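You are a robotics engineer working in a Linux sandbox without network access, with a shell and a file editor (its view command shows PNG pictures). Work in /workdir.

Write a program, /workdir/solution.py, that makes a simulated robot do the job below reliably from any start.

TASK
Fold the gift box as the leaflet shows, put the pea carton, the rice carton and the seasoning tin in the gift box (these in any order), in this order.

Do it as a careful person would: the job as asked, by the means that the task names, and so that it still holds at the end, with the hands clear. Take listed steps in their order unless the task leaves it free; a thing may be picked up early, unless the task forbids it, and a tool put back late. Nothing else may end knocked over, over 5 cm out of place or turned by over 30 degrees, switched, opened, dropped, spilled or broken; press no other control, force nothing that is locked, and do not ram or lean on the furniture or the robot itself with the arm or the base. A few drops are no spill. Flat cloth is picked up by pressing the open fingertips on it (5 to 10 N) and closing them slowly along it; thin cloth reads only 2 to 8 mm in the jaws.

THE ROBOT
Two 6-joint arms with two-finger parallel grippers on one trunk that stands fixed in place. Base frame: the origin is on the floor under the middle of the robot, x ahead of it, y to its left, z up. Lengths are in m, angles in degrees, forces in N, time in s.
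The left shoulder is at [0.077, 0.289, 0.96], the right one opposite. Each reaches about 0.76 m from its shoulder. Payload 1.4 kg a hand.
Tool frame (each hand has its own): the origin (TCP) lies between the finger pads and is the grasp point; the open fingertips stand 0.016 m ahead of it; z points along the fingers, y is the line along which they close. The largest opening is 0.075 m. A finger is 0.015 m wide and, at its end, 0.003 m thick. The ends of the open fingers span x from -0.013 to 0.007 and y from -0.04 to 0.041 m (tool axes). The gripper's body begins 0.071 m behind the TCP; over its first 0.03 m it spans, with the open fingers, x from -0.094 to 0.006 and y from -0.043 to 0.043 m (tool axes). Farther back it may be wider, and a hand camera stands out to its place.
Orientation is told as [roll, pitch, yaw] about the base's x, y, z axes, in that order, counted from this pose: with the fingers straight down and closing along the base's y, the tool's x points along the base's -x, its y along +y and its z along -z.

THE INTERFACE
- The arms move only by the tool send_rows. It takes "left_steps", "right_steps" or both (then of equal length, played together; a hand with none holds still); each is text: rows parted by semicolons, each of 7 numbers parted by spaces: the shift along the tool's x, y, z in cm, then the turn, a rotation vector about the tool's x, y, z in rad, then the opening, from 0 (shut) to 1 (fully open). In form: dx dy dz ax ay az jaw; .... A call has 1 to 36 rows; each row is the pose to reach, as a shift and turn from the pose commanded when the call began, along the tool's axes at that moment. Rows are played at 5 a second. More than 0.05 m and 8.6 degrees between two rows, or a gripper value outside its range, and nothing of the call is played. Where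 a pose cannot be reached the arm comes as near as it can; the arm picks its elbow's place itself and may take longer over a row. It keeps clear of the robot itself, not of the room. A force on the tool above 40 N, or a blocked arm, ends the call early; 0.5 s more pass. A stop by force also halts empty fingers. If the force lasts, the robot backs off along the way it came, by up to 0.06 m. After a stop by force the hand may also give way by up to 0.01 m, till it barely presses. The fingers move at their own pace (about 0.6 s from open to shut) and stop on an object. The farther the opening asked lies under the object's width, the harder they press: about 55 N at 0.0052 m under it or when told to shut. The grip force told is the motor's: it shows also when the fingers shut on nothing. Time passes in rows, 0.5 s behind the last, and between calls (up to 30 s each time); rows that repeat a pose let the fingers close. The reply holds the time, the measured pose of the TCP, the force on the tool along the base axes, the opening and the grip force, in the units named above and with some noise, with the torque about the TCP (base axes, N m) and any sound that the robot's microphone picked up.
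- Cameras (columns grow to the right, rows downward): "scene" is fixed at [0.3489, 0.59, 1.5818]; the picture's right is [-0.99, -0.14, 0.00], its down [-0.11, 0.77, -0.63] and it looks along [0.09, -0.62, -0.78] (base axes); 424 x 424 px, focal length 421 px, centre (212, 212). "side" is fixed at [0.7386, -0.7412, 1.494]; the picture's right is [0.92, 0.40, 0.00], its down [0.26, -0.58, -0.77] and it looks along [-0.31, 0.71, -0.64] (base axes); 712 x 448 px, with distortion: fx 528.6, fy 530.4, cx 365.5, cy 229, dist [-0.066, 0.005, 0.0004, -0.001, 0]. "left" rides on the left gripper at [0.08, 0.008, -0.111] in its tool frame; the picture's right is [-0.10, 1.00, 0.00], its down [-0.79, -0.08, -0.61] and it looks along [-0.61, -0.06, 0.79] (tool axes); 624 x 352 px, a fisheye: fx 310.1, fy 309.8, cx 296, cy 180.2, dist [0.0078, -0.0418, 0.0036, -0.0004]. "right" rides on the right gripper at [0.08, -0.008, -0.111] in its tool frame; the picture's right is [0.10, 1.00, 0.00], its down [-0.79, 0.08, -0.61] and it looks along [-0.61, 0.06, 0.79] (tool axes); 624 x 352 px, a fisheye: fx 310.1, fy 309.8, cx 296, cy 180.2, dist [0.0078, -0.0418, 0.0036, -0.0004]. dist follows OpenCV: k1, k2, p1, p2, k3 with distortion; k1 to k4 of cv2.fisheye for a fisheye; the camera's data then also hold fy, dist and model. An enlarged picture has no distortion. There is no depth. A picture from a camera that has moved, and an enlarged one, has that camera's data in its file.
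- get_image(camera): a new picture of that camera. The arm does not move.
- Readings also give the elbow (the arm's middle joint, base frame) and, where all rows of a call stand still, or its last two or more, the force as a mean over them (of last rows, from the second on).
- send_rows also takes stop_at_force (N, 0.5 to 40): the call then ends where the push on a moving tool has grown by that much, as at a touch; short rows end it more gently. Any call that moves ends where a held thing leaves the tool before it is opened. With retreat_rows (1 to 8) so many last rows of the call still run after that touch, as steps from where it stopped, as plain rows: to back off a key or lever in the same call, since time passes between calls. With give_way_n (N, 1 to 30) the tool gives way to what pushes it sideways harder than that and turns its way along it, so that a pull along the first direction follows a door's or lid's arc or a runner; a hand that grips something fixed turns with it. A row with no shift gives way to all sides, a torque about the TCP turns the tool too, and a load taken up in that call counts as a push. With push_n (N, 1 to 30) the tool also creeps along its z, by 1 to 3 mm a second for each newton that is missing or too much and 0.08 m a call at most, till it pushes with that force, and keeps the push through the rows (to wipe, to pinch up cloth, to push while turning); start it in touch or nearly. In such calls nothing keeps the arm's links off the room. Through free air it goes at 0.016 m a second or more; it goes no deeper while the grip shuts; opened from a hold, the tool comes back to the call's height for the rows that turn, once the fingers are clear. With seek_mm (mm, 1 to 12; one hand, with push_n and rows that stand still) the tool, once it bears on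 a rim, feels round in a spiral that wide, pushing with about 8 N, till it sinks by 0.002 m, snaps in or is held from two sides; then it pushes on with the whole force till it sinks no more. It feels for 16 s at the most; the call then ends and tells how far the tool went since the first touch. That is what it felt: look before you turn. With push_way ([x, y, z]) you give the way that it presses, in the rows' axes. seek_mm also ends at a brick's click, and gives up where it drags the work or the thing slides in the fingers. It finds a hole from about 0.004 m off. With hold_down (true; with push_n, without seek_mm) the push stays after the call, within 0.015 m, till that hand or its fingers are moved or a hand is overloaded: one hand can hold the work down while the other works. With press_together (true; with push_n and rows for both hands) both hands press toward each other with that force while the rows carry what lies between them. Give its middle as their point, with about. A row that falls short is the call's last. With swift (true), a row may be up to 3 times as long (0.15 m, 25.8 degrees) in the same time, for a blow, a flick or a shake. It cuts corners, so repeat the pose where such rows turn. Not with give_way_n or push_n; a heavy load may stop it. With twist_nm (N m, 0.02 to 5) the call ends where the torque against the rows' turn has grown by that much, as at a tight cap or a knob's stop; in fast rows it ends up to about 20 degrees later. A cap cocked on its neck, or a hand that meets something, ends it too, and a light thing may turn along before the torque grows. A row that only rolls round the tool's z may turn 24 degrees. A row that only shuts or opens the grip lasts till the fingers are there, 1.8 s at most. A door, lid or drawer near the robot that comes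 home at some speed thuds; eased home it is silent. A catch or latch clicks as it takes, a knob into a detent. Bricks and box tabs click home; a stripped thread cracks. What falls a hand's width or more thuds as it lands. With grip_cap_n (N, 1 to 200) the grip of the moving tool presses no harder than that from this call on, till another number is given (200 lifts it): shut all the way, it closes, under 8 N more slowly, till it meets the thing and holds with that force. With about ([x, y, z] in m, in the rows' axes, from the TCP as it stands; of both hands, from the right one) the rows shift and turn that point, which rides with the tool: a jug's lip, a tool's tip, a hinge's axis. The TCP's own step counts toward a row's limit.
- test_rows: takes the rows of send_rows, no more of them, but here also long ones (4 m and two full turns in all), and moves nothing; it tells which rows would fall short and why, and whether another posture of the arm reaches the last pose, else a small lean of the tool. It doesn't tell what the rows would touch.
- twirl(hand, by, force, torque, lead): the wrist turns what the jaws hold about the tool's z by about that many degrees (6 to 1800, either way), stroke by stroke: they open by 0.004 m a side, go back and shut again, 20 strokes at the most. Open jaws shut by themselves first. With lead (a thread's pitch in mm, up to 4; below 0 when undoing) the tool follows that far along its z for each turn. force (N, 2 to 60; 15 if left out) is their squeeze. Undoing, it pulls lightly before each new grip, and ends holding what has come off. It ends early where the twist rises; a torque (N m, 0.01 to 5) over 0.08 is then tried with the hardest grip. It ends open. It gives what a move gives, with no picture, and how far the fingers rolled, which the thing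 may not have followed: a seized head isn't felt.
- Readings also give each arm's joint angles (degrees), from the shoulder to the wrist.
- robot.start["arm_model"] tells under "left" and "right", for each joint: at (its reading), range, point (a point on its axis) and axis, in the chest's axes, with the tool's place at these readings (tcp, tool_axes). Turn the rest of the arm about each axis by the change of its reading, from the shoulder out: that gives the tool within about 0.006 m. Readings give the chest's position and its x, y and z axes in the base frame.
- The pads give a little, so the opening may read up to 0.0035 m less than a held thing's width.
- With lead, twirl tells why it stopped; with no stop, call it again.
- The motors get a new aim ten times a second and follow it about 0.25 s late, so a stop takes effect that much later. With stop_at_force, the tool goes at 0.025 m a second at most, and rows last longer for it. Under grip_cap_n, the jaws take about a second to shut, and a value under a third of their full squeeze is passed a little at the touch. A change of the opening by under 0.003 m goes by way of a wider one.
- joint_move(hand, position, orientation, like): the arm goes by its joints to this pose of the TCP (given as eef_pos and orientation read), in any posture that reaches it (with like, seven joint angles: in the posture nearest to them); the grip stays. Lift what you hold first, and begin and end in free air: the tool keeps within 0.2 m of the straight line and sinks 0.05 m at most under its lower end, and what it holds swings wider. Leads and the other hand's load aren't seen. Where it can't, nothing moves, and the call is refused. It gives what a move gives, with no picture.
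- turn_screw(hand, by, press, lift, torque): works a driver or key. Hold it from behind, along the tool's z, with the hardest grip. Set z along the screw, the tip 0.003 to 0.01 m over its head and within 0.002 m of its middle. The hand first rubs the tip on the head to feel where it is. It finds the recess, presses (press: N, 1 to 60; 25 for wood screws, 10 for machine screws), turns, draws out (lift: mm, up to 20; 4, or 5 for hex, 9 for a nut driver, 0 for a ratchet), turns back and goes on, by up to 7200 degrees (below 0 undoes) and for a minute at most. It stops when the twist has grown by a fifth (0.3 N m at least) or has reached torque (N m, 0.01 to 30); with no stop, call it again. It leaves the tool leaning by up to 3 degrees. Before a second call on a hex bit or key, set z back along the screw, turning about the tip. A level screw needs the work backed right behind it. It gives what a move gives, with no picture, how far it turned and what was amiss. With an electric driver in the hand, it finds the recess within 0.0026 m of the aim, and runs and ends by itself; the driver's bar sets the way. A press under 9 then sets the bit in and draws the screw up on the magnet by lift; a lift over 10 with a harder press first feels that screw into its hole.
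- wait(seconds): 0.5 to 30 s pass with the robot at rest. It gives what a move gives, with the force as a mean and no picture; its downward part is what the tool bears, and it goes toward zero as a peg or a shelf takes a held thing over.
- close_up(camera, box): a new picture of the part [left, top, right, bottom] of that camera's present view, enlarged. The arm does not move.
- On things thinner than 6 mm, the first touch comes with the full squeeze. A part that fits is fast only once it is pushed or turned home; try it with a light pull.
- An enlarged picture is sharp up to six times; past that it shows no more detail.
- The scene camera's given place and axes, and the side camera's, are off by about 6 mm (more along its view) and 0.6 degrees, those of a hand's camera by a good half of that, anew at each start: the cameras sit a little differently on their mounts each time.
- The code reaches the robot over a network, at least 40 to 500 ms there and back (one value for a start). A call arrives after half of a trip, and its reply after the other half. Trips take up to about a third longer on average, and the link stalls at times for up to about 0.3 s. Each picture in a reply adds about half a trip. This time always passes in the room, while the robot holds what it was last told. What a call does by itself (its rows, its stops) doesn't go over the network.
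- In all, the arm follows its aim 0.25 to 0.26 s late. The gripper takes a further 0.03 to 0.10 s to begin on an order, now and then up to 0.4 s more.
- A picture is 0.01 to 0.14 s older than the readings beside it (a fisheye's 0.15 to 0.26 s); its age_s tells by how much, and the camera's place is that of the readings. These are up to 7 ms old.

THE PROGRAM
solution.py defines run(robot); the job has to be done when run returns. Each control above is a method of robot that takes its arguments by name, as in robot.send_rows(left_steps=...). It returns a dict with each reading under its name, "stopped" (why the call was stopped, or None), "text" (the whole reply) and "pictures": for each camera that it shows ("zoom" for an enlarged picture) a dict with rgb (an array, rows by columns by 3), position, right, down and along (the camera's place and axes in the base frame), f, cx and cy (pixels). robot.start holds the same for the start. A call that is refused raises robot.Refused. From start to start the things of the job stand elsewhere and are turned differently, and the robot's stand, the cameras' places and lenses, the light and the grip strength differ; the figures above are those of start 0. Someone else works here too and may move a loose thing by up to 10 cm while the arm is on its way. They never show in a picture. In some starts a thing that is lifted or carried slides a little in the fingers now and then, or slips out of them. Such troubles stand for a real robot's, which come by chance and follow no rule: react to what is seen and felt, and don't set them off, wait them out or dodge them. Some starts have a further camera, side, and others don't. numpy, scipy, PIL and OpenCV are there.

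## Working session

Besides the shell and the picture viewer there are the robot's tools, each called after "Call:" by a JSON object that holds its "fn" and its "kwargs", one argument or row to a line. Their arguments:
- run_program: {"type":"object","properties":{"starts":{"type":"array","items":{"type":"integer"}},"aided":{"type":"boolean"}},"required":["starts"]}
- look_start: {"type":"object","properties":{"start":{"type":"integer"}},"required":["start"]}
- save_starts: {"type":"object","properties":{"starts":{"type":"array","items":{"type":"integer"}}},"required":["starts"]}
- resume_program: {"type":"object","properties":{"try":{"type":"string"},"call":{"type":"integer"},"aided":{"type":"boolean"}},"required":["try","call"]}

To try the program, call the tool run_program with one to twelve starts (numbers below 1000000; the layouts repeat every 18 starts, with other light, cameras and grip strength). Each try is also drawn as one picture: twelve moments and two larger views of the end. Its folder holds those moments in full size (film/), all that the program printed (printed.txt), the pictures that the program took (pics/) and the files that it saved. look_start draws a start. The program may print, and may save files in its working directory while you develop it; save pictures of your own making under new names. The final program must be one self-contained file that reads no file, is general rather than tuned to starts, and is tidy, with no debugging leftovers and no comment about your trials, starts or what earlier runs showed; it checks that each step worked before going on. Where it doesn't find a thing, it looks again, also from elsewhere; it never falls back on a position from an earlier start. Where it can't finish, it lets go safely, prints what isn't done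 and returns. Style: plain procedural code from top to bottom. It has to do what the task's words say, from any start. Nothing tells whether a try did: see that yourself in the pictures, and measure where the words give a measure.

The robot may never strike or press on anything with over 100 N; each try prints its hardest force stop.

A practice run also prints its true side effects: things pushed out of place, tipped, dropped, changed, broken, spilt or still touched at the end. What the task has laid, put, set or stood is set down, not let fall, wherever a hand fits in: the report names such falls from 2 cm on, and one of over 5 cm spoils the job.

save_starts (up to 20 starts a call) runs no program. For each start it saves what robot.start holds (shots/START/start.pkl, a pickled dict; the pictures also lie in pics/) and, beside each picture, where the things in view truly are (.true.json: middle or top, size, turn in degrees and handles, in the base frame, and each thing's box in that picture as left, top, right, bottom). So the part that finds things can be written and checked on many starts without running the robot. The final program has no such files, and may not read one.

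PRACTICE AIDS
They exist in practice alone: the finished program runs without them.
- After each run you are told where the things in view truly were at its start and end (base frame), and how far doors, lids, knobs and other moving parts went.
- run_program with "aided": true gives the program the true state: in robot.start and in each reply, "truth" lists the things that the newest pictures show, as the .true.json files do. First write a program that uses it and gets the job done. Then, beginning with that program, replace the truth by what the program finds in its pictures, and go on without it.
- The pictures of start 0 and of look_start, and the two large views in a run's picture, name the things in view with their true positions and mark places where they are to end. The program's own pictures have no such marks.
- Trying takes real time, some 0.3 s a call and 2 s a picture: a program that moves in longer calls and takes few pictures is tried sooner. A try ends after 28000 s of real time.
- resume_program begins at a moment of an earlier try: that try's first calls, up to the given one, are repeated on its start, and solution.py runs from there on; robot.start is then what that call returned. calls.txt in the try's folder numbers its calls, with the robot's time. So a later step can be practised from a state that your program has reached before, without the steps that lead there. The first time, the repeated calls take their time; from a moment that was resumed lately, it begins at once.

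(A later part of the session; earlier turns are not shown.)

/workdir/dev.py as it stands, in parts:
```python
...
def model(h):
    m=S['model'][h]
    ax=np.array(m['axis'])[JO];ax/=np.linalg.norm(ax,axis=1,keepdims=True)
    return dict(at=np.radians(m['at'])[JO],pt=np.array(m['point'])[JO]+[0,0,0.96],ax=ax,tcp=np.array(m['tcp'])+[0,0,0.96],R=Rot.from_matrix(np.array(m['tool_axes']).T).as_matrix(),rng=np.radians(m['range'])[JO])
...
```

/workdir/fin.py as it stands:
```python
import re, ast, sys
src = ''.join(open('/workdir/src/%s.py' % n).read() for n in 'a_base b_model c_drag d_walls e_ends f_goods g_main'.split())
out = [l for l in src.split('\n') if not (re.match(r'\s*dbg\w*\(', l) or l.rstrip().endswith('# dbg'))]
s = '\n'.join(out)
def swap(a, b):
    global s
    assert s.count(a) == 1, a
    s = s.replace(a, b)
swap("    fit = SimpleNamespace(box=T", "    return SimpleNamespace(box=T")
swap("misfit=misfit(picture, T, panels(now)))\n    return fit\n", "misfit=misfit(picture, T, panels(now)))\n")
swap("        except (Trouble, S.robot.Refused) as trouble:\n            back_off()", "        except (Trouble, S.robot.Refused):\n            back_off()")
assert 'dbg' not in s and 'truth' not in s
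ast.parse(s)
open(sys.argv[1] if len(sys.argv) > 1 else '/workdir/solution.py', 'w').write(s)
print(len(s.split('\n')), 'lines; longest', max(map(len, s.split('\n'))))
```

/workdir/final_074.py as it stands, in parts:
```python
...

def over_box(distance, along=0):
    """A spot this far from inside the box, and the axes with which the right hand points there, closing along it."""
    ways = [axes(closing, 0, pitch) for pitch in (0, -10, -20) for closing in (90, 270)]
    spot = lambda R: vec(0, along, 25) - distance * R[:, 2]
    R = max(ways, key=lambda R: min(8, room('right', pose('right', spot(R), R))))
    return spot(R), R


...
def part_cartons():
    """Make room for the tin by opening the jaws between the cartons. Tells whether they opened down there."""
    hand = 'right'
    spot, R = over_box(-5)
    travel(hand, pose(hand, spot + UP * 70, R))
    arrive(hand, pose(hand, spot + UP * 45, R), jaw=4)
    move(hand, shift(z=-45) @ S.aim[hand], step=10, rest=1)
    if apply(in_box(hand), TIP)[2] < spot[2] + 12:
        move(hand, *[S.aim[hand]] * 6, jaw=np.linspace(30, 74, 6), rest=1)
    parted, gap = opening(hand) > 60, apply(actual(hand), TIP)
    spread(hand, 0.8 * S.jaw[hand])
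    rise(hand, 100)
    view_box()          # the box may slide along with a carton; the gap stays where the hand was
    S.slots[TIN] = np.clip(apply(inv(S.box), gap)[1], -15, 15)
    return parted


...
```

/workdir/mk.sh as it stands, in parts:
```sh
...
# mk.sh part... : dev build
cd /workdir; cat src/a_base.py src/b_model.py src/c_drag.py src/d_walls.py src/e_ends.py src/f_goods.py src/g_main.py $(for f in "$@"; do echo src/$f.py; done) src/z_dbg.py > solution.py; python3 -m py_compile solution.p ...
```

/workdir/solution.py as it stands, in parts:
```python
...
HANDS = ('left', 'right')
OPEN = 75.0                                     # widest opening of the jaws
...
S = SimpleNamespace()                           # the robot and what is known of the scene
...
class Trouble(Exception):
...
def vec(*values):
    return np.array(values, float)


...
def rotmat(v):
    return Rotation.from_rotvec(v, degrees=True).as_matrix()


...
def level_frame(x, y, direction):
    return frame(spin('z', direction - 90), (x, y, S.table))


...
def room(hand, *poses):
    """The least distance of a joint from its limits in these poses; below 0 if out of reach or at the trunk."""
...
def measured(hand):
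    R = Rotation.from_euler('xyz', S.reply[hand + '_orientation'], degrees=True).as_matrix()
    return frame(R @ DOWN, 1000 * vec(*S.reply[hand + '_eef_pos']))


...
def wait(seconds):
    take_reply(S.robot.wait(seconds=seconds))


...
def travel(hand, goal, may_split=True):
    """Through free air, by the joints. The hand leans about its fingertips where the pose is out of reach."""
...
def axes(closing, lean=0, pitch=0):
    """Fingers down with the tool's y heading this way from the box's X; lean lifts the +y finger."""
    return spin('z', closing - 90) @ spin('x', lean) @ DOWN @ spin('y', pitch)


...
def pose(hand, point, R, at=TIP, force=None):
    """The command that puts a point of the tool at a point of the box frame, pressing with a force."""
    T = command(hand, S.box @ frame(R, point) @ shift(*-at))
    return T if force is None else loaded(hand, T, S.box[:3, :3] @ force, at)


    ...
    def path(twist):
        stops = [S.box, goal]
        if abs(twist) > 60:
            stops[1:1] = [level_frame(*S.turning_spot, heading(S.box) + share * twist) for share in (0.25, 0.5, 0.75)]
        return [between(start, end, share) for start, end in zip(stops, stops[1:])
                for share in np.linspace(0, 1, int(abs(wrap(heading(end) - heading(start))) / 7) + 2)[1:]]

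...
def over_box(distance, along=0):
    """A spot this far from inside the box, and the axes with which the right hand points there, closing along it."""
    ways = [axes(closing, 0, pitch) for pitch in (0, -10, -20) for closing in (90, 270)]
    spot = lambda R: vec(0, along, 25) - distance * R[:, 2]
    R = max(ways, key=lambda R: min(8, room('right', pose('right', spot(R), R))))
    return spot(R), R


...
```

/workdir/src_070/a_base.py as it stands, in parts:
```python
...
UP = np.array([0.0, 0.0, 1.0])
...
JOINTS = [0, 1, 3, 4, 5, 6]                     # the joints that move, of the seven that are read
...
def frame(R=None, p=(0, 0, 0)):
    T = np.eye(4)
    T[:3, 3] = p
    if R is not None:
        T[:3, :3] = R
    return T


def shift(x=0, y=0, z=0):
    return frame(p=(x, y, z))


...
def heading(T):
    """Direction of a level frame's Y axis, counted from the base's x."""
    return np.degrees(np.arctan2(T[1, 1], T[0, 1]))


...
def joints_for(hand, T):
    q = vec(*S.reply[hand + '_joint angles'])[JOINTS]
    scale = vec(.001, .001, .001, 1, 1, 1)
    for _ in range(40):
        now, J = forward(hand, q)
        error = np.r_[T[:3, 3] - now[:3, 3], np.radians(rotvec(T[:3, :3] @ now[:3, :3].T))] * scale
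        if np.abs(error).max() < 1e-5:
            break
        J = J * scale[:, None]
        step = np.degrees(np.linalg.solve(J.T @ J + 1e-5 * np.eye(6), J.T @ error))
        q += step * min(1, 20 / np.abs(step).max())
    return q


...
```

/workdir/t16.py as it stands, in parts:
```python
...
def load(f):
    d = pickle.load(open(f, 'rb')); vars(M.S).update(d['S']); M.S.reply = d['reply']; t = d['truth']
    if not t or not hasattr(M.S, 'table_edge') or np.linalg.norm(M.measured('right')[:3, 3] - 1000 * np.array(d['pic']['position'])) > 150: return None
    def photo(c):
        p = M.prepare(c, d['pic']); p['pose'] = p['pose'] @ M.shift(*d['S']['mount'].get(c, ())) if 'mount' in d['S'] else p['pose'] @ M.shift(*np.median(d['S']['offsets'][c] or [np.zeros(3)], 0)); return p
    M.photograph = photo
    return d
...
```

View /tmp/m75.png

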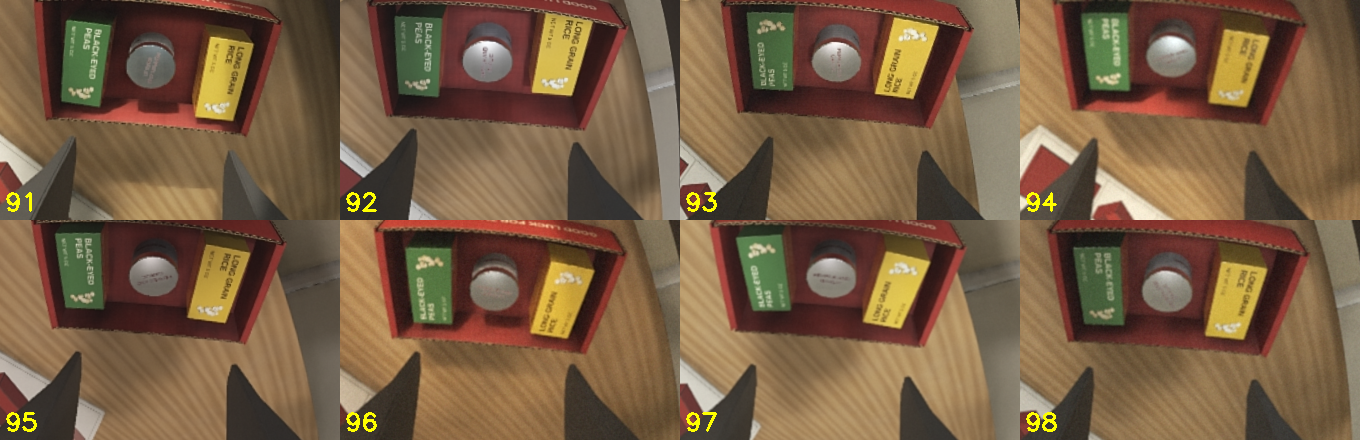

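```bash
cd /workdir && tail -62 runs/074_start107/calls.txt | head -36 | tr '\n' ';'; python3 -c "
import cv2,glob,numpy as np
fs=sorted(glob.glob('runs/074_start107/pics/*_right.png'))[-8:-2]
ims=[cv2.resize(cv2.imread(f)[:, 60:560],None,fx=.75,fy=.75,interpolation=cv2.INTER_AREA) for f in fs]
for im,f in zip(ims,fs): cv2.putText(im,f[-13:-10],(5,20),0,0.6,(0,255,255),2)
cv2.imwrite('/tmp/m107.png',np.vstack([np.hstack(ims[i:i+3]) for i in (0,3)]))
"
```

```text
416 731.2 s send_rows;417 733.3 s send_rows;418 734.3 s send_rows;419 735.5 s send_rows;420 737.1 s send_rows;421 738.4 s send_rows;422 739.8 s joint_move;423 741.2 s wait;424 741.6 s get_image;425 743.5 s joint_move;426 744.8 s send_rows;427 745.8 s send_rows;428 747.9 s send_rows;429 750.3 s send_rows;430 751.5 s send_rows;431 752.9 s send_rows;432 754.1 s send_rows;433 755.7 s send_rows;434 757.0 s send_rows;435 758.7 s send_rows;436 760.1 s send_rows;437 761.1 s joint_move;438 763.2 s joint_move;439 764.9 s joint_move;440 766.2 s wait;441 766.5 s get_image;442 768.4 s joint_move;443 770.1 s send_rows;444 771.2 s send_rows;445 773.3 s send_rows;446 776.1 s send_rows;447 777.4 s send_rows;448 778.8 s send_rows;449 780.0 s send_rows;450 781.9 s joint_move;451 783.3 s wait;
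```

View /tmp/m107.png

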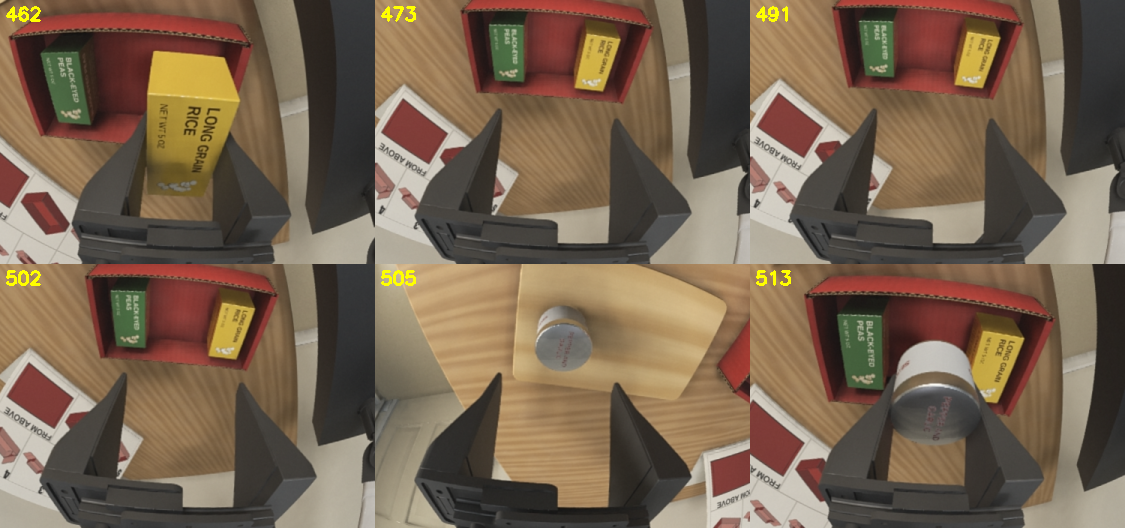

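```bash
cd /workdir && cp final_074.py solution.py && cat >> solution.py <<'E'


def run(robot):
    np.set_printoptions(precision=1, suppress=True)
    S.robot = robot
    S.reply = robot.wait(seconds=0.5)
    S.model = robot.start['arm_model']
    S.chest = 1000 * vec(*S.reply['chest position'])
    S.aim = {hand: measured(hand) for hand in HANDS}
    S.jaw = dict.fromkeys(HANDS, OPEN)
    S.tilt = dict.fromkeys(HANDS, np.eye(3))
    S.height_error = dict.fromkeys(HANDS, 0.0)
    S.table, S.clicks = 740.0, 0
    S.box = level_frame(348, 87, 150)
    print('at', measured('right')[:3, 3], S.reply['right_orientation'], S.reply['right_joint angles'], S.model['right']['range'])
    print('left', measured('left')[:3, 3], S.reply['left_orientation'])
    for pitch in (0, -10, -20):
        for closing in (90, 270):
            R = axes(closing, 0, pitch)
            print(pitch, closing, room('right', pose('right', vec(0, 0, 25) - 190 * R[:, 2], R)))
    real = robot.joint_move
    class Proxy:
        Refused = robot.Refused
        def joint_move(self, **k):
            try:
                r = real(**k); print('moved', np.array(k['position']) * 1000, np.array(k['orientation'])); return r
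            except robot.Refused as e:
                print('refused', np.array(k['position']) * 1000, np.array(k['orientation']), str(e)[:200]); raise
    S.robot = Proxy()
    try:
        travel('right', pose('right', *over_box(190)))
    except Trouble as e:
        print('trouble', e)
E
```

```text
(no output)
```

Call:
{"fn": "resume_program", "kwargs": {
  "try": "074_start107",
  "call": 432
}}

```text
start 107: the program ran to its end; ended at 757 s after 2 calls; force stops 0; side effects: none; picture: runs/076_start107/film.png
truly, at the start (base frame, m): gift box middle [0.411, 0.215, 0.741], turned -118.0 degrees; pea carton middle [0.328, -0.114, 0.772], turned 72.0 degrees; gift box inside top [0.414, 0.213, 0.743], turned -118.0 degrees; rice carton middle [0.408, -0.14, 0.772], turned 72.0 degrees; seasoning tin middle [0.332, -0.237, 0.772], turned -18.0 degrees; maple board middle [0.353, -0.172, 0.745], turned -18.0 degrees; gift box front wall middle [0.326, 0.259, 0.741], turned to 0.0 degrees (shut 90.0, open 0.0); gift box right front ear middle [0.262, 0.134, 0.741], turned to 0.0 degrees (shut 90.0, open 0.0); gift box right outer wall middle [0.346, 0.091, 0.741], turned to 0.0 degrees (shut 90.0, open 0.0); gift box right wall top middle [0.332, 0.064, 0.741], turned to 0.0 degrees (shut 90.0, open 0.0); gift box right inner wall middle [0.318, 0.038, 0.741], turned to 0.0 degrees (shut 90.0, open 0.0); gift box back wall middle [0.496, 0.17, 0.741], turned to 0.0 degrees (shut 90.0, open 0.0); gift box right back ear middle [0.429, 0.046, 0.741], turned to 0.0 degrees (shut 90.0, open 0.0); gift box left front ear middle [0.393, 0.383, 0.741], turned to 0.0 degrees (shut 90.0, open 0.0); gift box left outer wall middle [0.476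, 0.339, 0.741], turned to 0.0 degrees (shut 90.0, open 0.0); gift box left wall top middle [0.49, 0.365, 0.741], turned to 0.0 degrees (shut 90.0, open 0.0)
truly, at the end (base frame, m): gift box middle [0.348, 0.087, 0.741], turned 150.0 degrees; pea carton middle [0.404, 0.058, 0.765], turned 60.0 degrees; gift box inside top [0.346, 0.084, 0.743], turned 150.0 degrees; rice carton middle [0.289, 0.13, 0.765], turned 60.0 degrees; seasoning tin middle [0.332, -0.237, 0.772], turned -18.0 degrees; gift box back wall middle [0.313, 0.027, 0.768], turned to 88.7 degrees (shut 90.0, open 0.0); gift box left wall top middle [0.444, 0.033, 0.795], turned to 87.3 degrees (shut 90.0, open 0.0); gift box right wall top middle [0.252, 0.142, 0.795], turned to 88.7 degrees (shut 90.0, open 0.0); gift box left back ear middle [0.424, -0.001, 0.768], turned to 89.6 degrees (shut 90.0, open 0.0); gift box left inner wall middle [0.44, 0.034, 0.769], turned to 91.9 degrees (shut 90.0, open 0.0); gift box right back ear middle [0.233, 0.108, 0.768], turned to 89.6 degrees (shut 90.0, open 0.0); gift box left outer wall middle [0.446, 0.031, 0.768], turned to 89.5 degrees (shut 90.0, open 0.0); gift box right inner wall middle [0.255, 0.14, 0.769], turned to 90.6 degrees (shut 90.0, open 0.0); gift box right outer wall middle [0.249, 0.143, 0.768], turned to 89.5 degrees (shut 90.0, open 0.0); gift box front wall middle [0.382, 0.147, 0.768], turned to 89.6 degrees (shut 90.0, open 0.0); gift box left front ear middle [0.462, 0.066, 0.767], turned to 89.6 degrees (shut 90.0, open 0.0)
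truly, parts that move: gift box front wall turns from 90 (shut) to 0 (open) degrees: 0 at the start, 0 to 138.1 on the way, 89.6 at the end; gift box right front ear turns from 90 (shut) to 0 (open) degrees: 0 at the start, -4.9 to 143.1 on the way, 89.6 at the end; gift box right outer wall turns from 90 (shut) to 0 (open) degrees: 0 at the start, -0.1 to 90.6 on the way, 89.5 at the end; gift box right wall top turns from 90 (shut) to 0 (open) degrees: 0 at the start, -0.2 to 99 on the way, 88.7 at the end; gift box right inner wall turns from 90 (shut) to 0 (open) degrees: 0 at the start, -0.1 to 106.1 on the way, 90.6 at the end; gift box back wall turns from 90 (shut) to 0 (open) degrees: 0 at the start, 0 to 156.1 on the way, 88.7 at the end; gift box right back ear turns from 90 (shut) to 0 (open) degrees: 0 at the start, -57.4 to 141 on the way, 89.6 at the end; gift box left front ear turns from 90 (shut) to 0 (open) degrees: 0 at the start, -4.9 to 146.4 on the way, 89.6 at the end
at [340.8 111.4 837.6] [1.2, -4.9, 58.9] [55.5, 76.0, 0.0, 14.9, 84.4, 88.5, -3.5] [[-148.0, 173.0], [-88.0, 118.0], [0.0, 0.0], [2.0, 175.0], [-88.0, 88.0], [2.0, 178.0], [-118.0, 118.0]]
left [330.5 430.7 959. ] [0.1, 0.3, -0.1]
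0 90 -99
0 270 -54.688482074786236
-10 90 7.203545359272766
-10 270 -99
-20 90 32.68864039744176
-20 270 -99
moved [312.8  26.  958.6] [  0. -20.  60.]
```

```bash
cd /workdir && cp final_074.py solution.py && md5sum solution.py; cat > t22.py <<'E'
import pickle,glob,os,sys,numpy as np
sys.path.insert(0,'/workdir'); import final_074 as Z
from final_074 import *
p=pickle.load(open(sorted(glob.glob('/workdir/runs/073_start71/good*.pkl'))[-1],'rb'))
vars(S).update(p['S']); S.reply=dict(p['reply'])
rng=np.random.default_rng(0); from collections import Counter
for elbow in (14.9,8,4):
    C=Counter()
    for k in range(40):
        S.reply['right_joint angles']=[55.5,76.0-(14.9-elbow)*-0.5,0,elbow,84.4,88.5,-3.5]
        S.box=level_frame(348+rng.normal()*5,87+rng.normal()*5,150+rng.normal())
        S.tilt['right']=rotmat([*rng.normal(size=2)*2,0]); S.height_error['right']=rng.normal()*4
        spot,R=over_box(190); goal=pose('right',spot,R)
        C[round(np.degrees(np.arctan2(R[1,1],R[0,1]))),room('right',goal)>1]+=1
    print(elbow,dict(C))
E
python3 t22.py
```

```text
5fc9619f0ac1a258ce0df54743b06bc6  solution.py
14.9 {(90, np.True_): 40}
8 {(90, np.False_): 40}
4 {(90, np.False_): 40}
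```

```bash
cd /workdir && mkdir -p src_074 && cp src/*.py src_074/ && python3 - <<'E'
def edit(p,*pairs):
    s=open(p).read()
    for a,b in pairs:
        assert s.count(a)==1,a
        s=s.replace(a,b)
    open(p,'w').write(s)
edit('src/a_base.py',("""    q = vec(*S.reply[hand + '_joint angles'])[JOINTS]
    scale =""","""    q = vec(*S.reply[hand + '_joint angles'])[JOINTS]
    q[2] = max(q[2], 35)        # from a straight elbow the search may bend it the wrong way
    scale ="""))
edit('src/f_goods.py',("def over_box(distance, along=0):","def over_box(distance, along=0, heights=(0,)):"),
("room('right', pose('right', spot(R), R))))","room('right', *[pose('right', spot(R) + UP * z, R) for z in heights])))"),
("over_box(-5)","over_box(-5, heights=(0, 100))"))
E
python3 fin.py final_077.py && diff final_074.py final_077.py; sed -i 's/final_074/final_077/g' t22.py && python3 t22.py; cat > t23.py <<'E'
import pickle,glob,sys,numpy as np
sys.path.insert(0,'/workdir'); import final_074 as A, final_077 as B
from collections import Counter
rng=np.random.default_rng(1); C=Counter(); P=Counter()
fs=sorted(glob.glob('/workdir/runs/073_*/fit*.pkl'))+sorted(glob.glob('/workdir/runs/069_*/fit*.pkl'))
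for f in fs[::3]:
    p=pickle.load(open(f,'rb'))
    for Z in (A,B): vars(Z.S).update(p['S']); Z.S.reply=p['reply']
    for h in A.HANDS:
        for k in range(3):
            T=A.shift(*rng.normal(size=3)*40*k)@A.measured(h)@A.frame(A.rotmat(rng.normal(size=3)*10*k))
            a,b=A.room(h,T),B.room(h,T)
            C['same' if abs(a-b)<0.05 or max(a,b)<0 else 'better' if b>a else 'worse']+=1
print(C)
for d in sorted(glob.glob('/workdir/runs/069_*')+glob.glob('/workdir/runs/073_*')+glob.glob('/workdir/runs/068_*')):
    g=sorted(glob.glob(d+'/good*.pkl'))
    p=pickle.load(open(g[-1],'rb')); vars(B.S).update(p['S']); B.S.reply=p['reply']
    spot,R=B.over_box(-5,heights=(0,100))
    P[round(np.degrees(np.arccos(-R[2,2]))), B.room('right',*[B.pose('right',spot+B.UP*z,R) for z in (0,100)])>6]+=1
print(P)
E
python3 t23.py
```

```text
1478 lines; longest 122
115a116
>     q[2] = max(q[2], 35)        # from a straight elbow the search may bend it the wrong way
1327c1328
< def over_box(distance, along=0):
---
> def over_box(distance, along=0, heights=(0,)):
1331c1332
<     R = max(ways, key=lambda R: min(8, room('right', pose('right', spot(R), R))))
---
>     R = max(ways, key=lambda R: min(8, room('right', *[pose('right', spot(R) + UP * z, R) for z in heights])))
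1343c1344
<     spot, R = over_box(-5)
---
>     spot, R = over_box(-5, heights=(0, 100))
14.9 {(90, np.True_): 40}
8 {(90, np.True_): 40}
4 {(90, np.True_): 40}
Counter({'same': 1404})
Counter({(10, np.True_): 12, (20, np.True_): 10, (0, False): 2})
```

```bash
cd /workdir && cat > t24.py <<'E'
import pickle,glob,sys,numpy as np
sys.path.insert(0,'/workdir'); import final_077 as B
np.set_printoptions(precision=0,suppress=True)
for d in sorted(glob.glob('/workdir/runs/069_*')+glob.glob('/workdir/runs/073_*')+glob.glob('/workdir/runs/068_*')):
    g=sorted(glob.glob(d+'/good*.pkl'))
    p=pickle.load(open(g[-1],'rb')); vars(B.S).update(p['S']); B.S.reply=p['reply']
    out=[]
    for pitch in (0,-10,-20,-30):
        R=B.axes(90,0,pitch); spot=B.vec(0,0,25)+5*R[:,2]
        out.append([B.room('right',B.pose('right',spot+B.UP*z,R)) for z in (0,70,100)])
    if min(out[2])<10: print(d[-11:],B.S.box[:2,3],round(B.heading(B.S.box)),np.array(out).tolist() and np.array(out).round().astype(int).tolist())
E
python3 t24.py
```

```text
068_start59 [516. 178.] 87 [[-99, -99, -99], [-99, -99, -99], [-99, -99, -99], [-99, -99, -99]]
073_start51 [358. 175.] 145 [[-99, -99, -99], [-99, -99, -99], [19, -99, -99], [56, 44, 37]]
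```

```bash
cd /workdir && sed -i 's/for pitch in (0, -10, -20) for closing in (90, 270)\]/for pitch in (0, -10, -20, -30) for closing in (90, 270)]/' src/f_goods.py && python3 fin.py final_077.py && python3 t23.py && cp final_077.py solution.py && diff final_074.py solution.py | grep -c '^>' && md5sum solution.py
```

```text
1478 lines; longest 122
Counter({'same': 1404})
Counter({(10, np.True_): 12, (20, np.True_): 10, (0, False): 1, (30, np.True_): 1})
5
ba293ae91fdfbcd81203a9e037985293  solution.py
```

Call:
{"fn": "run_program", "kwargs": {
  "starts": [117,118,119,120,121,122,123,124,125,126]
}}

```text
start 117: the program ran to its end; ended at 672 s after 462 calls; force stops 0; side effects: none; picture: runs/077_start117/film.png
truly, at the start (base frame, m): gift box middle [0.386, 0.311, 0.741], turned 68.0 degrees; pea carton middle [0.518, -0.198, 0.772], turned 111.0 degrees; gift box inside top [0.382, 0.313, 0.743], turned 68.0 degrees; rice carton middle [0.596, -0.167, 0.772], turned 111.0 degrees; seasoning tin middle [0.599, -0.291, 0.772], turned 21.0 degrees; gift box left outer wall middle [0.333, 0.182, 0.741], turned to 0.0 degrees (shut 90.0, open 0.0); gift box left wall top middle [0.321, 0.154, 0.741], turned to 0.0 degrees (shut 90.0, open 0.0); gift box left back ear middle [0.245, 0.217, 0.741], turned to 0.0 degrees (shut 90.0, open 0.0); gift box left inner wall middle [0.31, 0.127, 0.741], turned to 0.0 degrees (shut 90.0, open 0.0); gift box left front ear middle [0.42, 0.145, 0.741], turned to 0.0 degrees (shut 90.0, open 0.0); gift box back wall middle [0.298, 0.348, 0.741], turned to 0.0 degrees (shut 90.0, open 0.0); gift box front wall middle [0.474, 0.275, 0.741], turned to 0.0 degrees (shut 90.0, open 0.0);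 gift box right outer wall middle [0.44, 0.441, 0.741], turned to 0.0 degrees (shut 90.0, open 0.0); gift box right back ear middle [0.353, 0.477, 0.741], turned to 0.0 degrees (shut 90.0, open 0.0); gift box right front ear middle [0.527, 0.405, 0.741], turned to 0.0 degrees (shut 90.0, open 0.0); gift box right wall top middle [0.451, 0.468, 0.741], turned to 0.0 degrees (shut 90.0, open 0.0)
truly, at the end (base frame, m): gift box middle [0.345, 0.078, 0.741], turned -34.0 degrees; pea carton middle [0.398, 0.042, 0.765], turned -127.0 degrees; gift box inside top [0.348, 0.082, 0.743], turned -34.0 degrees; rice carton middle [0.289, 0.122, 0.765], turned -128.0 degrees; seasoning tin middle [0.342, 0.079, 0.765], turned 93.0 degrees; gift box left back ear middle [0.275, 0.171, 0.767], turned to 89.6 degrees (shut 90.0, open 0.0); gift box left wall top middle [0.254, 0.14, 0.795], turned to 87.5 degrees (shut 90.0, open 0.0); maple board middle [0.575, -0.227, 0.745], turned 21.0 degrees; gift box back wall middle [0.384, 0.135, 0.768], turned to 90.2 degrees (shut 90.0, open 0.0); gift box left outer wall middle [0.251, 0.142, 0.768], turned to 89.5 degrees (shut 90.0, open 0.0); gift box left inner wall middle [0.257, 0.138, 0.769], turned to 91.7 degrees (shut 90.0, open 0.0); gift box right front ear middle [0.415, -0.015, 0.767], turned to 89.6 degrees (shut 90.0, open 0.0); gift box front wall middle [0.307, 0.021, 0.768], turned to 89.7 degrees (shut 90.0, open 0.0); gift box right wall top middle [0.437, 0.017, 0.795], turned to 88.4 degrees (shut 90.0, open 0.0); gift box left front ear middle [0.233, 0.108, 0.767], turned to 89.6 degrees (shut 90.0, open 0.0); gift box right outer wall middle [0.44, 0.015, 0.768], turned to 89.5 degrees (shut 90.0, open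 0.0)
truly, parts that move: gift box left outer wall turns from 90 (shut) to 0 (open) degrees: 0 at the start, -0.1 to 90.6 on the way, 89.5 at the end; gift box left wall top turns from 90 (shut) to 0 (open) degrees: 0 at the start, 0 to 99.8 on the way, 87.5 at the end; gift box left back ear turns from 90 (shut) to 0 (open) degrees: 0 at the start, -5.5 to 153.3 on the way, 89.6 at the end; gift box left inner wall turns from 90 (shut) to 0 (open) degrees: 0 at the start, 0 to 110.3 on the way, 91.7 at the end; gift box left front ear turns from 90 (shut) to 0 (open) degrees: 0 at the start, -57.8 to 147.1 on the way, 89.6 at the end; gift box back wall turns from 90 (shut) to 0 (open) degrees: 0 at the start, 0 to 138.5 on the way, 90.2 at the end; gift box front wall turns from 90 (shut) to 0 (open) degrees: 0 at the start, -0.2 to 156.2 on the way, 89.7 at the end; gift box right outer wall turns from 90 (shut) to 0 (open) degrees: 0 at the start, 0 to 90.5 on the way, 89.5 at the end

start 118: the program ran to its end; ended at 656 s after 444 calls; force stops 0; side effects: none; picture: runs/077_start118/film.png
truly, at the start (base frame, m): gift box middle [0.432, 0.185, 0.741], turned -105.0 degrees; pea carton middle [0.536, -0.172, 0.772], turned -31.0 degrees; gift box inside top [0.436, 0.184, 0.743], turned -105.0 degrees; rice carton middle [0.492, -0.244, 0.772], turned -31.0 degrees; seasoning tin middle [0.415, -0.148, 0.772], turned -121.0 degrees; gift box right front ear middle [0.304, 0.074, 0.741], turned to 0.0 degrees (shut 90.0, open 0.0); gift box front wall middle [0.34, 0.21, 0.741], turned to 0.0 degrees (shut 90.0, open 0.0); gift box right outer wall middle [0.396, 0.05, 0.741], turned to 0.0 degrees (shut 90.0, open 0.0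); gift box right wall top middle [0.388, 0.021, 0.741], turned to 0.0 degrees (shut 90.0, open 0.0); gift box right inner wall middle [0.38, -0.007, 0.741], turned to 0.0 degrees (shut 90.0, open 0.0); gift box right back ear middle [0.487, 0.025, 0.741], turned to 0.0 degrees (shut 90.0, open 0.0); gift box left front ear middle [0.377, 0.346, 0.741], turned to 0.0 degrees (shut 90.0, open 0.0); gift box back wall middle [0.524, 0.16, 0.741], turned to 0.0 degrees (shut 90.0, open 0.0); gift box left outer wall middle [0.468, 0.321, 0.741], turned to 0.0 degrees (shut 90.0, open 0.0); maple board middle [0.473, -0.183, 0.745], turned -121.0 degrees; gift box left wall top middle [0.476, 0.349, 0.741], turned to 0.0 degrees (shut 90.0, open 0.0)
truly, at the end (base frame, m): gift box middle [0.417, 0.089, 0.741], turned 150.0 degrees; pea carton middle [0.474, 0.049, 0.765], turned 61.0 degrees; gift box inside top [0.415, 0.086, 0.743], turned 150.0 degrees; rice carton middle [0.361, 0.125, 0.765], turned 53.0 degrees; seasoning tin middle [0.411, 0.084, 0.765], turned -81.0 degrees; maple board middle [0.473, -0.183, 0.745], turned -121.0 degrees; gift box right front ear middle [0.34, 0.177, 0.766], turned to 89.6 degrees (shut 90.0, open 0.0); gift box right wall top middle [0.321, 0.144, 0.795], turned to 88.6 degrees (shut 90.0, open 0.0); gift box right outer wall middle [0.318, 0.146, 0.768], turned to 89.5 degrees (shut 90.0, open 0.0); gift box right inner wall middle [0.325, 0.142, 0.769], turned to 90.6 degrees (shut 90.0, open 0.0); gift box front wall middle [0.451, 0.149, 0.768], turned to 91.3 degrees (shut 90.0, open 0.0); gift box right back ear middle [0.302, 0.111, 0.767], turned to 89.6 degrees (shut 90.0, open 0.0); gift box back wall middle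 [0.383, 0.03, 0.768], turned to 90.2 degrees (shut 90.0, open 0.0); gift box left back ear middle [0.493, 0.001, 0.767], turned to 89.6 degrees (shut 90.0, open 0.0); gift box left wall top middle [0.512, 0.034, 0.795], turned to 83.1 degrees (shut 90.0, open 0.0); gift box left inner wall middle [0.509, 0.036, 0.769], turned to 96.1 degrees (shut 90.0, open 0.0)
truly, parts that move: gift box right front ear turns from 90 (shut) to 0 (open) degrees: 0 at the start, -9 to 149.4 on the way, 89.6 at the end; gift box front wall turns from 90 (shut) to 0 (open) degrees: 0 at the start, 0 to 140.7 on the way, 91.3 at the end; gift box right outer wall turns from 90 (shut) to 0 (open) degrees: 0 at the start, -1.9 to 90.5 on the way, 89.5 at the end; gift box right wall top turns from 90 (shut) to 0 (open) degrees: 0 at the start, 0 to 100.1 on the way, 88.6 at the end; gift box right inner wall turns from 90 (shut) to 0 (open) degrees: 0 at the start, 0 to 109.5 on the way, 90.6 at the end; gift box right back ear turns from 90 (shut) to 0 (open) degrees: 0 at the start, -47.6 to 142.8 on the way, 89.6 at the end; gift box left front ear turns from 90 (shut) to 0 (open) degrees: 0 at the start, -9 to 148.8 on the way, 89.6 at the end; gift box back wall turns from 90 (shut) to 0 (open) degrees: 0 at the start, -0.1 to 153.3 on the way, 90.2 at the end

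start 119: the program ran to its end; ended at 698 s after 492 calls; force stops 2, the hardest at 40 N; side effects: none; picture: runs/077_start119/film.png
truly, at the start (base frame, m): gift box middle [0.455, 0.202, 0.741], turned -99.0 degrees; pea carton middle [0.445, -0.312, 0.772], turned 178.0 degrees; gift box inside top [0.459, 0.201, 0.743], turned -99.0 degrees; rice carton middle [0.448, -0.228, 0.772], turned 178.0 degrees; seasoning tin middle [0.562, -0.274, 0.772], turned 88.0 degrees; gift box right front ear middle [0.34, 0.077, 0.741], turned to 0.0 degrees (shut 90.0, open 0.0); gift box front wall middle [0.36, 0.216, 0.741], turned to 0.0 degrees (shut 90.0, open 0.0); gift box right outer wall middle [0.433, 0.063, 0.741], turned to 0.0 degrees (shut 90.0, open 0.0); gift box right wall top middle [0.429, 0.034, 0.741], turned to 0.0 degrees (shut 90.0, open 0.0); gift box right inner wall middle [0.424, 0.005, 0.741], turned to 0.0 degrees (shut 90.0, open 0.0); gift box right back ear middle [0.527, 0.048, 0.741], turned to 0.0 degrees (shut 90.0, open 0.0); maple board middle [0.494, -0.272, 0.745], turned 88.0 degrees; gift box left front ear middle [0.383, 0.355, 0.741], turned to 0.0 degrees (shut 90.0, open 0.0); gift box back wall middle [0.549, 0.187, 0.741], turned to 0.0 degrees (shut 90.0, open 0.0); gift box left outer wall middle [0.476, 0.34, 0.741], turned to 0.0 degrees (shut 90.0, open 0.0); gift box left wall top middle [0.48, 0.37, 0.741], turned to 0.0 degrees (shut 90.0, open 0.0)
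truly, at the end (base frame, m): gift box middle [0.351, 0.074, 0.741], turned 145.0 degrees; pea carton middle [0.405, 0.036, 0.765], turned -124.0 degrees; gift box inside top [0.349, 0.071, 0.743], turned 145.0 degrees; rice carton middle [0.296, 0.117, 0.765], turned -128.0 degrees; seasoning tin middle [0.347, 0.068, 0.765], turned 119.0 degrees; maple board middle [0.494, -0.272, 0.745], turned 88.0 degrees; gift box right front ear middle [0.283, 0.169, 0.767], turned to 89.6 degrees (shut 90.0, open 0.0); gift box right wall top middle [0.261, 0.138, 0.795], turned to 89.7 degrees (shut 90.0, open 0.0); gift box left back ear middle [0.418, -0.021, 0.768], turned to 89.6 degrees (shut 90.0, open 0.0); gift box right outer wall middle [0.258, 0.14, 0.768], turned to 89.5 degrees (shut 90.0, open 0.0); gift box right inner wall middle [0.264, 0.136, 0.768], turned to 89.5 degrees (shut 90.0, open 0.0); gift box front wall middle [0.39, 0.131, 0.768], turned to 90.5 degrees (shut 90.0, open 0.0); gift box back wall middle [0.31, 0.017, 0.768], turned to 87.4 degrees (shut 90.0, open 0.0); gift box left wall top middle [0.441, 0.011, 0.795], turned to 90.3 degrees (shut 90.0, open 0.0); gift box left outer wall middle [0.444, 0.009, 0.768], turned to 89.5 degrees (shut 90.0, open 0.0); gift box left inner wall middle [0.438, 0.013, 0.768], turned to 89.0 degrees (shut 90.0, open 0.0)
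truly, parts that move: gift box right front ear turns from 90 (shut) to 0 (open) degrees: 0 at the start, -3.9 to 158.3 on the way, 89.6 at the end; gift box front wall turns from 90 (shut) to 0 (open) degrees: 0 at the start, 0 to 137.4 on the way, 90.5 at the end; gift box right outer wall turns from 90 (shut) to 0 (open) degrees: 0 at the start, -2 to 90.6 on the way, 89.5 at the end; gift box right wall top turns from 90 (shut) to 0 (open) degrees: 0 at the start, -0.1 to 99.2 on the way, 89.7 at the end; gift box right inner wall turns from 90 (shut) to 0 (open) degrees: 0 at the start, 0 to 112 on the way, 89.5 at the end; gift box right back ear turns from 90 (shut) to 0 (open) degrees: 0 at the start, -72.8 to 145.4 on the way, 89.6 at the end; gift box left front ear turns from 90 (shut) to 0 (open) degrees: 0 at the start, -3.9 to 149 on the way, 89.6 at the end; gift box back wall turns from 90 (shut) to 0 (open) degrees: 0 at the start, 0 to 161 on the way, 87.4 at the end

start 120: the program ran to its end; ended at 761 s after 560 calls; force stops 0; side effects: none; picture: runs/077_start120/film.png
truly, at the start (base frame, m): gift box middle [0.493, 0.263, 0.741], turned -70.0 degrees; pea carton middle [0.513, -0.199, 0.772], turned -61.0 degrees; gift box inside top [0.497, 0.265, 0.743], turned -70.0 degrees; rice carton middle [0.44, -0.24, 0.772], turned -61.0 degrees; seasoning tin middle [0.42, -0.118, 0.772], turned -151.0 degrees; gift box front wall middle [0.403, 0.231, 0.741], turned to 0.0 degrees (shut 90.0, open 0.0); gift box right front ear middle [0.451, 0.099, 0.741], turned to 0.0 degrees (shut 90.0, open 0.0); gift box left front ear middle [0.357, 0.364, 0.741], turned to 0.0 degrees (shut 90.0, open 0.0); gift box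 right outer wall middle [0.54, 0.131, 0.741], turned to 0.0 degrees (shut 90.0, open 0.0); gift box right wall top middle [0.55, 0.103, 0.741], turned to 0.0 degrees (shut 90.0, open 0.0); gift box right inner wall middle [0.56, 0.076, 0.741], turned to 0.0 degrees (shut 90.0, open 0.0); gift box left outer wall middle [0.446, 0.395, 0.741], turned to 0.0 degrees (shut 90.0, open 0.0); gift box left wall top middle [0.436, 0.423, 0.741], turned to 0.0 degrees (shut 90.0, open 0.0); maple board middle [0.453, -0.178, 0.745], turned -151.0 degrees; gift box back wall middle [0.583, 0.295, 0.741], turned to 0.0 degrees (shut 90.0, open 0.0); gift box right back ear middle [0.629, 0.163, 0.741], turned to 0.0 degrees (shut 90.0, open 0.0)
truly, at the end (base frame, m): gift box middle [0.392, 0.226, 0.741], turned -94.0 degrees; pea carton middle [0.513, -0.199, 0.772], turned -61.0 degrees; gift box inside top [0.396, 0.226, 0.743], turned -94.0 degrees; rice carton middle [0.44, -0.24, 0.772], turned -61.0 degrees; seasoning tin middle [0.42, -0.118, 0.772], turned -151.0 degrees; gift box left front ear middle [0.315, 0.368, 0.766], turned to -35.8 degrees (shut 90.0, open 0.0); gift box left inner wall middle [0.407, 0.425, 0.742], turned to 0.0 degrees (shut 90.0, open 0.0); gift box left wall top middle [0.405, 0.396, 0.742], turned to 0.1 degrees (shut 90.0, open 0.0); gift box left outer wall middle [0.403, 0.366, 0.742], turned to 0.3 degrees (shut 90.0, open 0.0); gift box left back ear middle [0.442, 0.334, 0.771], turned to 87.8 degrees (shut 90.0, open 0.0); gift box front wall middle [0.322, 0.232, 0.768], turned to 87.6 degrees (shut 90.0, open 0.0); maple board middle [0.453, -0.178, 0.745], turned -151.0 degrees; gift box back wall middle [0.465, 0.221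, 0.768], turned to 82.6 degrees (shut 90.0, open 0.0); gift box right front ear middle [0.293, 0.1, 0.766], turned to -39.4 degrees (shut 90.0, open 0.0); gift box right inner wall middle [0.377, 0.028, 0.742], turned to -0.0 degrees (shut 90.0, open 0.0); gift box right outer wall middle [0.382, 0.087, 0.742], turned to 0.1 degrees (shut 90.0, open 0.0)
truly, parts that move: gift box front wall turns from 90 (shut) to 0 (open) degrees: 0 at the start, 0 to 162.1 on the way, 87.6 at the end; gift box right front ear turns from 90 (shut) to 0 (open) degrees: 0 at the start, -76 to 0.5 on the way, -39.4 at the end; gift box left front ear turns from 90 (shut) to 0 (open) degrees: 0 at the start, -76 to 0.1 on the way, -35.8 at the end; gift box right outer wall turns from 90 (shut) to 0 (open) degrees: 0 at the start, 0 to 2.2 on the way, 0.1 at the end; gift box right wall top turns from 90 (shut) to 0 (open) degrees: 0 at the start, 0 to 0.3 on the way, 0.1 at the end; gift box right inner wall turns from 90 (shut) to 0 (open) degrees: 0 at the start, 0 to 0 on the way, -0 at the end; gift box left outer wall turns from 90 (shut) to 0 (open) degrees: 0 at the start, -1.6 to 0.7 on the way, 0.3 at the end; gift box left wall top turns from 90 (shut) to 0 (open) degrees: 0 at the start, 0 to 0.2 on the way, 0.1 at the end
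Stopped: an ear does not stay in. Not done: the folding of the box, the pea carton, the rice carton, the seasoning tin.

start 121: the program ran to its end; ended at 880 s after 473 calls; force stops 0; side effects: none; picture: runs/077_start121/film.png
truly, at the start (base frame, m): gift box middle [0.354, 0.178, 0.741], turned -82.0 degrees; pea carton middle [0.576, -0.327, 0.772], turned -66.0 degrees; gift box inside top [0.358, 0.178, 0.743], turned -82.0 degrees; rice carton middle [0.5, -0.362, 0.772], turned -66.0 degrees; seasoning tin middle [0.49, -0.239, 0.772], turned -156.0 degrees; gift box right front ear middle [0.28, 0.025, 0.741], turned to 0.0 degrees (shut 90.0, open 0.0); gift box front wall middle [0.26, 0.165, 0.741], turned to 0.0 degrees (shut 90.0, open 0.0); gift box right outer wall middle [0.374, 0.039, 0.741], turned to 0.0 degrees (shut 90.0, open 0.0); gift box right wall top middle [0.378, 0.009, 0.741], turned to 0.0 degrees (shut 90.0, open 0.0); gift box right inner wall middle [0.382, -0.02, 0.741], turned to 0.0 degrees (shut 90.0, open 0.0); gift box right back ear middle [0.467, 0.051, 0.741], turned to 0.0 degrees (shut 90.0, open 0.0); gift box back wall middle [0.449, 0.191, 0.741], turned to 0.0 degrees (shut 90.0, open 0.0); gift box left front ear middle [0.242, 0.304, 0.741], turned to 0.0 degrees (shut 90.0, open 0.0); gift box left outer wall middle [0.335, 0.316, 0.741], turned to 0.0 degrees (shut 90.0, open 0.0); gift box left wall top middle [0.331, 0.346, 0.741], turned to 0.0 degrees (shut 90.0, open 0.0); gift box left back ear middle [0.429, 0.33, 0.741], turned to 0.0 degrees (shut 90.0, open 0.0)
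truly, at the end (base frame, m): gift box middle [0.352, 0.075, 0.741], turned -35.0 degrees; pea carton middle [0.407, 0.035, 0.765], turned 55.0 degrees; gift box inside top [0.354, 0.078, 0.743], turned -35.0 degrees; rice carton middle [0.296, 0.116, 0.765], turned 50.0 degrees; seasoning tin middle [0.349, 0.074, 0.765], turned -107.0 degrees; maple board middle [0.518, -0.301, 0.745], turned -156.0 degrees; gift box left back ear middle [0.285, 0.171, 0.768], turned to 89.6 degrees (shut 90.0, open 0.0); gift box left wall top middle [0.262, 0.139, 0.795], turned to 87.8 degrees (shut 90.0, open 0.0); gift box left outer wall middle [0.259, 0.141, 0.768], turned to 89.5 degrees (shut 90.0, open 0.0); gift box left inner wall middle [0.265, 0.137, 0.769], turned to 91.4 degrees (shut 90.0, open 0.0); gift box right front ear middle [0.42, -0.019, 0.766], turned to 89.6 degrees (shut 90.0, open 0.0); gift box back wall middle [0.392, 0.132, 0.768], turned to 88.0 degrees (shut 90.0, open 0.0); gift box right wall top middle [0.442, 0.012, 0.795], turned to 89.2 degrees (shut 90.0, open 0.0); gift box front wall middle [0.313, 0.019, 0.768], turned to 91.2 degrees (shut 90.0, open 0.0); gift box right outer wall middle [0.445, 0.01, 0.768], turned to 89.5 degrees (shut 90.0, open 0.0); gift box left front ear middle [0.24, 0.108, 0.766], turned to 89.6 degrees (shut 90.0, open 0.0)
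truly, parts that move: gift box right front ear turns from 90 (shut) to 0 (open) degrees: 0 at the start, -48.2 to 156 on the way, 89.6 at the end; gift box front wall turns from 90 (shut) to 0 (open) degrees: 0 at the start, 0 to 151.2 on the way, 91.2 at the end; gift box right outer wall turns from 90 (shut) to 0 (open) degrees: 0 at the start, 0 to 90.6 on the way, 89.5 at the end; gift box right wall top turns from 90 (shut) to 0 (open) degrees: 0 at the start, 0 to 99.2 on the way, 89.2 at the end; gift box right inner wall turns from 90 (shut) to 0 (open) degrees: 0 at the start, -0.1 to 110.3 on the way, 90 at the end; gift box right back ear turns from 90 (shut) to 0 (open) degrees: 0 at the start, -7.5 to 154.4 on the way, 89.6 at the end; gift box back wall turns from 90 (shut) to 0 (open) degrees: 0 at the start, -0.1 to 140 on the way, 88 at the end; gift box left front ear turns from 90 (shut) to 0 (open) degrees: 0 at the start, -41.5 to 147.2 on the way, 89.6 at the end

start 122: the program ran to its end; ended at 745 s after 425 calls; force stops 0; side effects: none; picture: runs/077_start122/film.png
truly, at the start (base frame, m): gift box middle [0.41, 0.142, 0.741], turned -94.0 degrees; pea carton middle [0.53, -0.313, 0.772], turned -153.0 degrees; gift box inside top [0.414, 0.142, 0.743], turned -94.0 degrees; rice carton middle [0.492, -0.238, 0.772], turned -153.0 degrees; seasoning tin middle [0.615, -0.223, 0.772], turned 117.0 degrees; gift box front wall middle [0.314, 0.149, 0.741], turned to 0.0 degrees (shut 90.0, open 0.0); gift box right front ear middle [0.306, 0.008, 0.741], turned to 0.0 degrees (shut 90.0, open 0.0); gift box right outer wall middle [0.401, 0.003, 0.741], turned to 0.0 degrees (shut 90.0, open 0.0); gift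 box left front ear middle [0.325, 0.289, 0.741], turned to 0.0 degrees (shut 90.0, open 0.0); gift box right wall top middle [0.399, -0.027, 0.741], turned to 0.0 degrees (shut 90.0, open 0.0); gift box left outer wall middle [0.419, 0.282, 0.741], turned to 0.0 degrees (shut 90.0, open 0.0); gift box back wall middle [0.505, 0.136, 0.741], turned to 0.0 degrees (shut 90.0, open 0.0); gift box right inner wall middle [0.397, -0.056, 0.741], turned to 0.0 degrees (shut 90.0, open 0.0); gift box left wall top middle [0.421, 0.312, 0.741], turned to 0.0 degrees (shut 90.0, open 0.0); gift box right back ear middle [0.495, -0.004, 0.741], turned to 0.0 degrees (shut 90.0, open 0.0); gift box left inner wall middle [0.423, 0.341, 0.741], turned to 0.0 degrees (shut 90.0, open 0.0)
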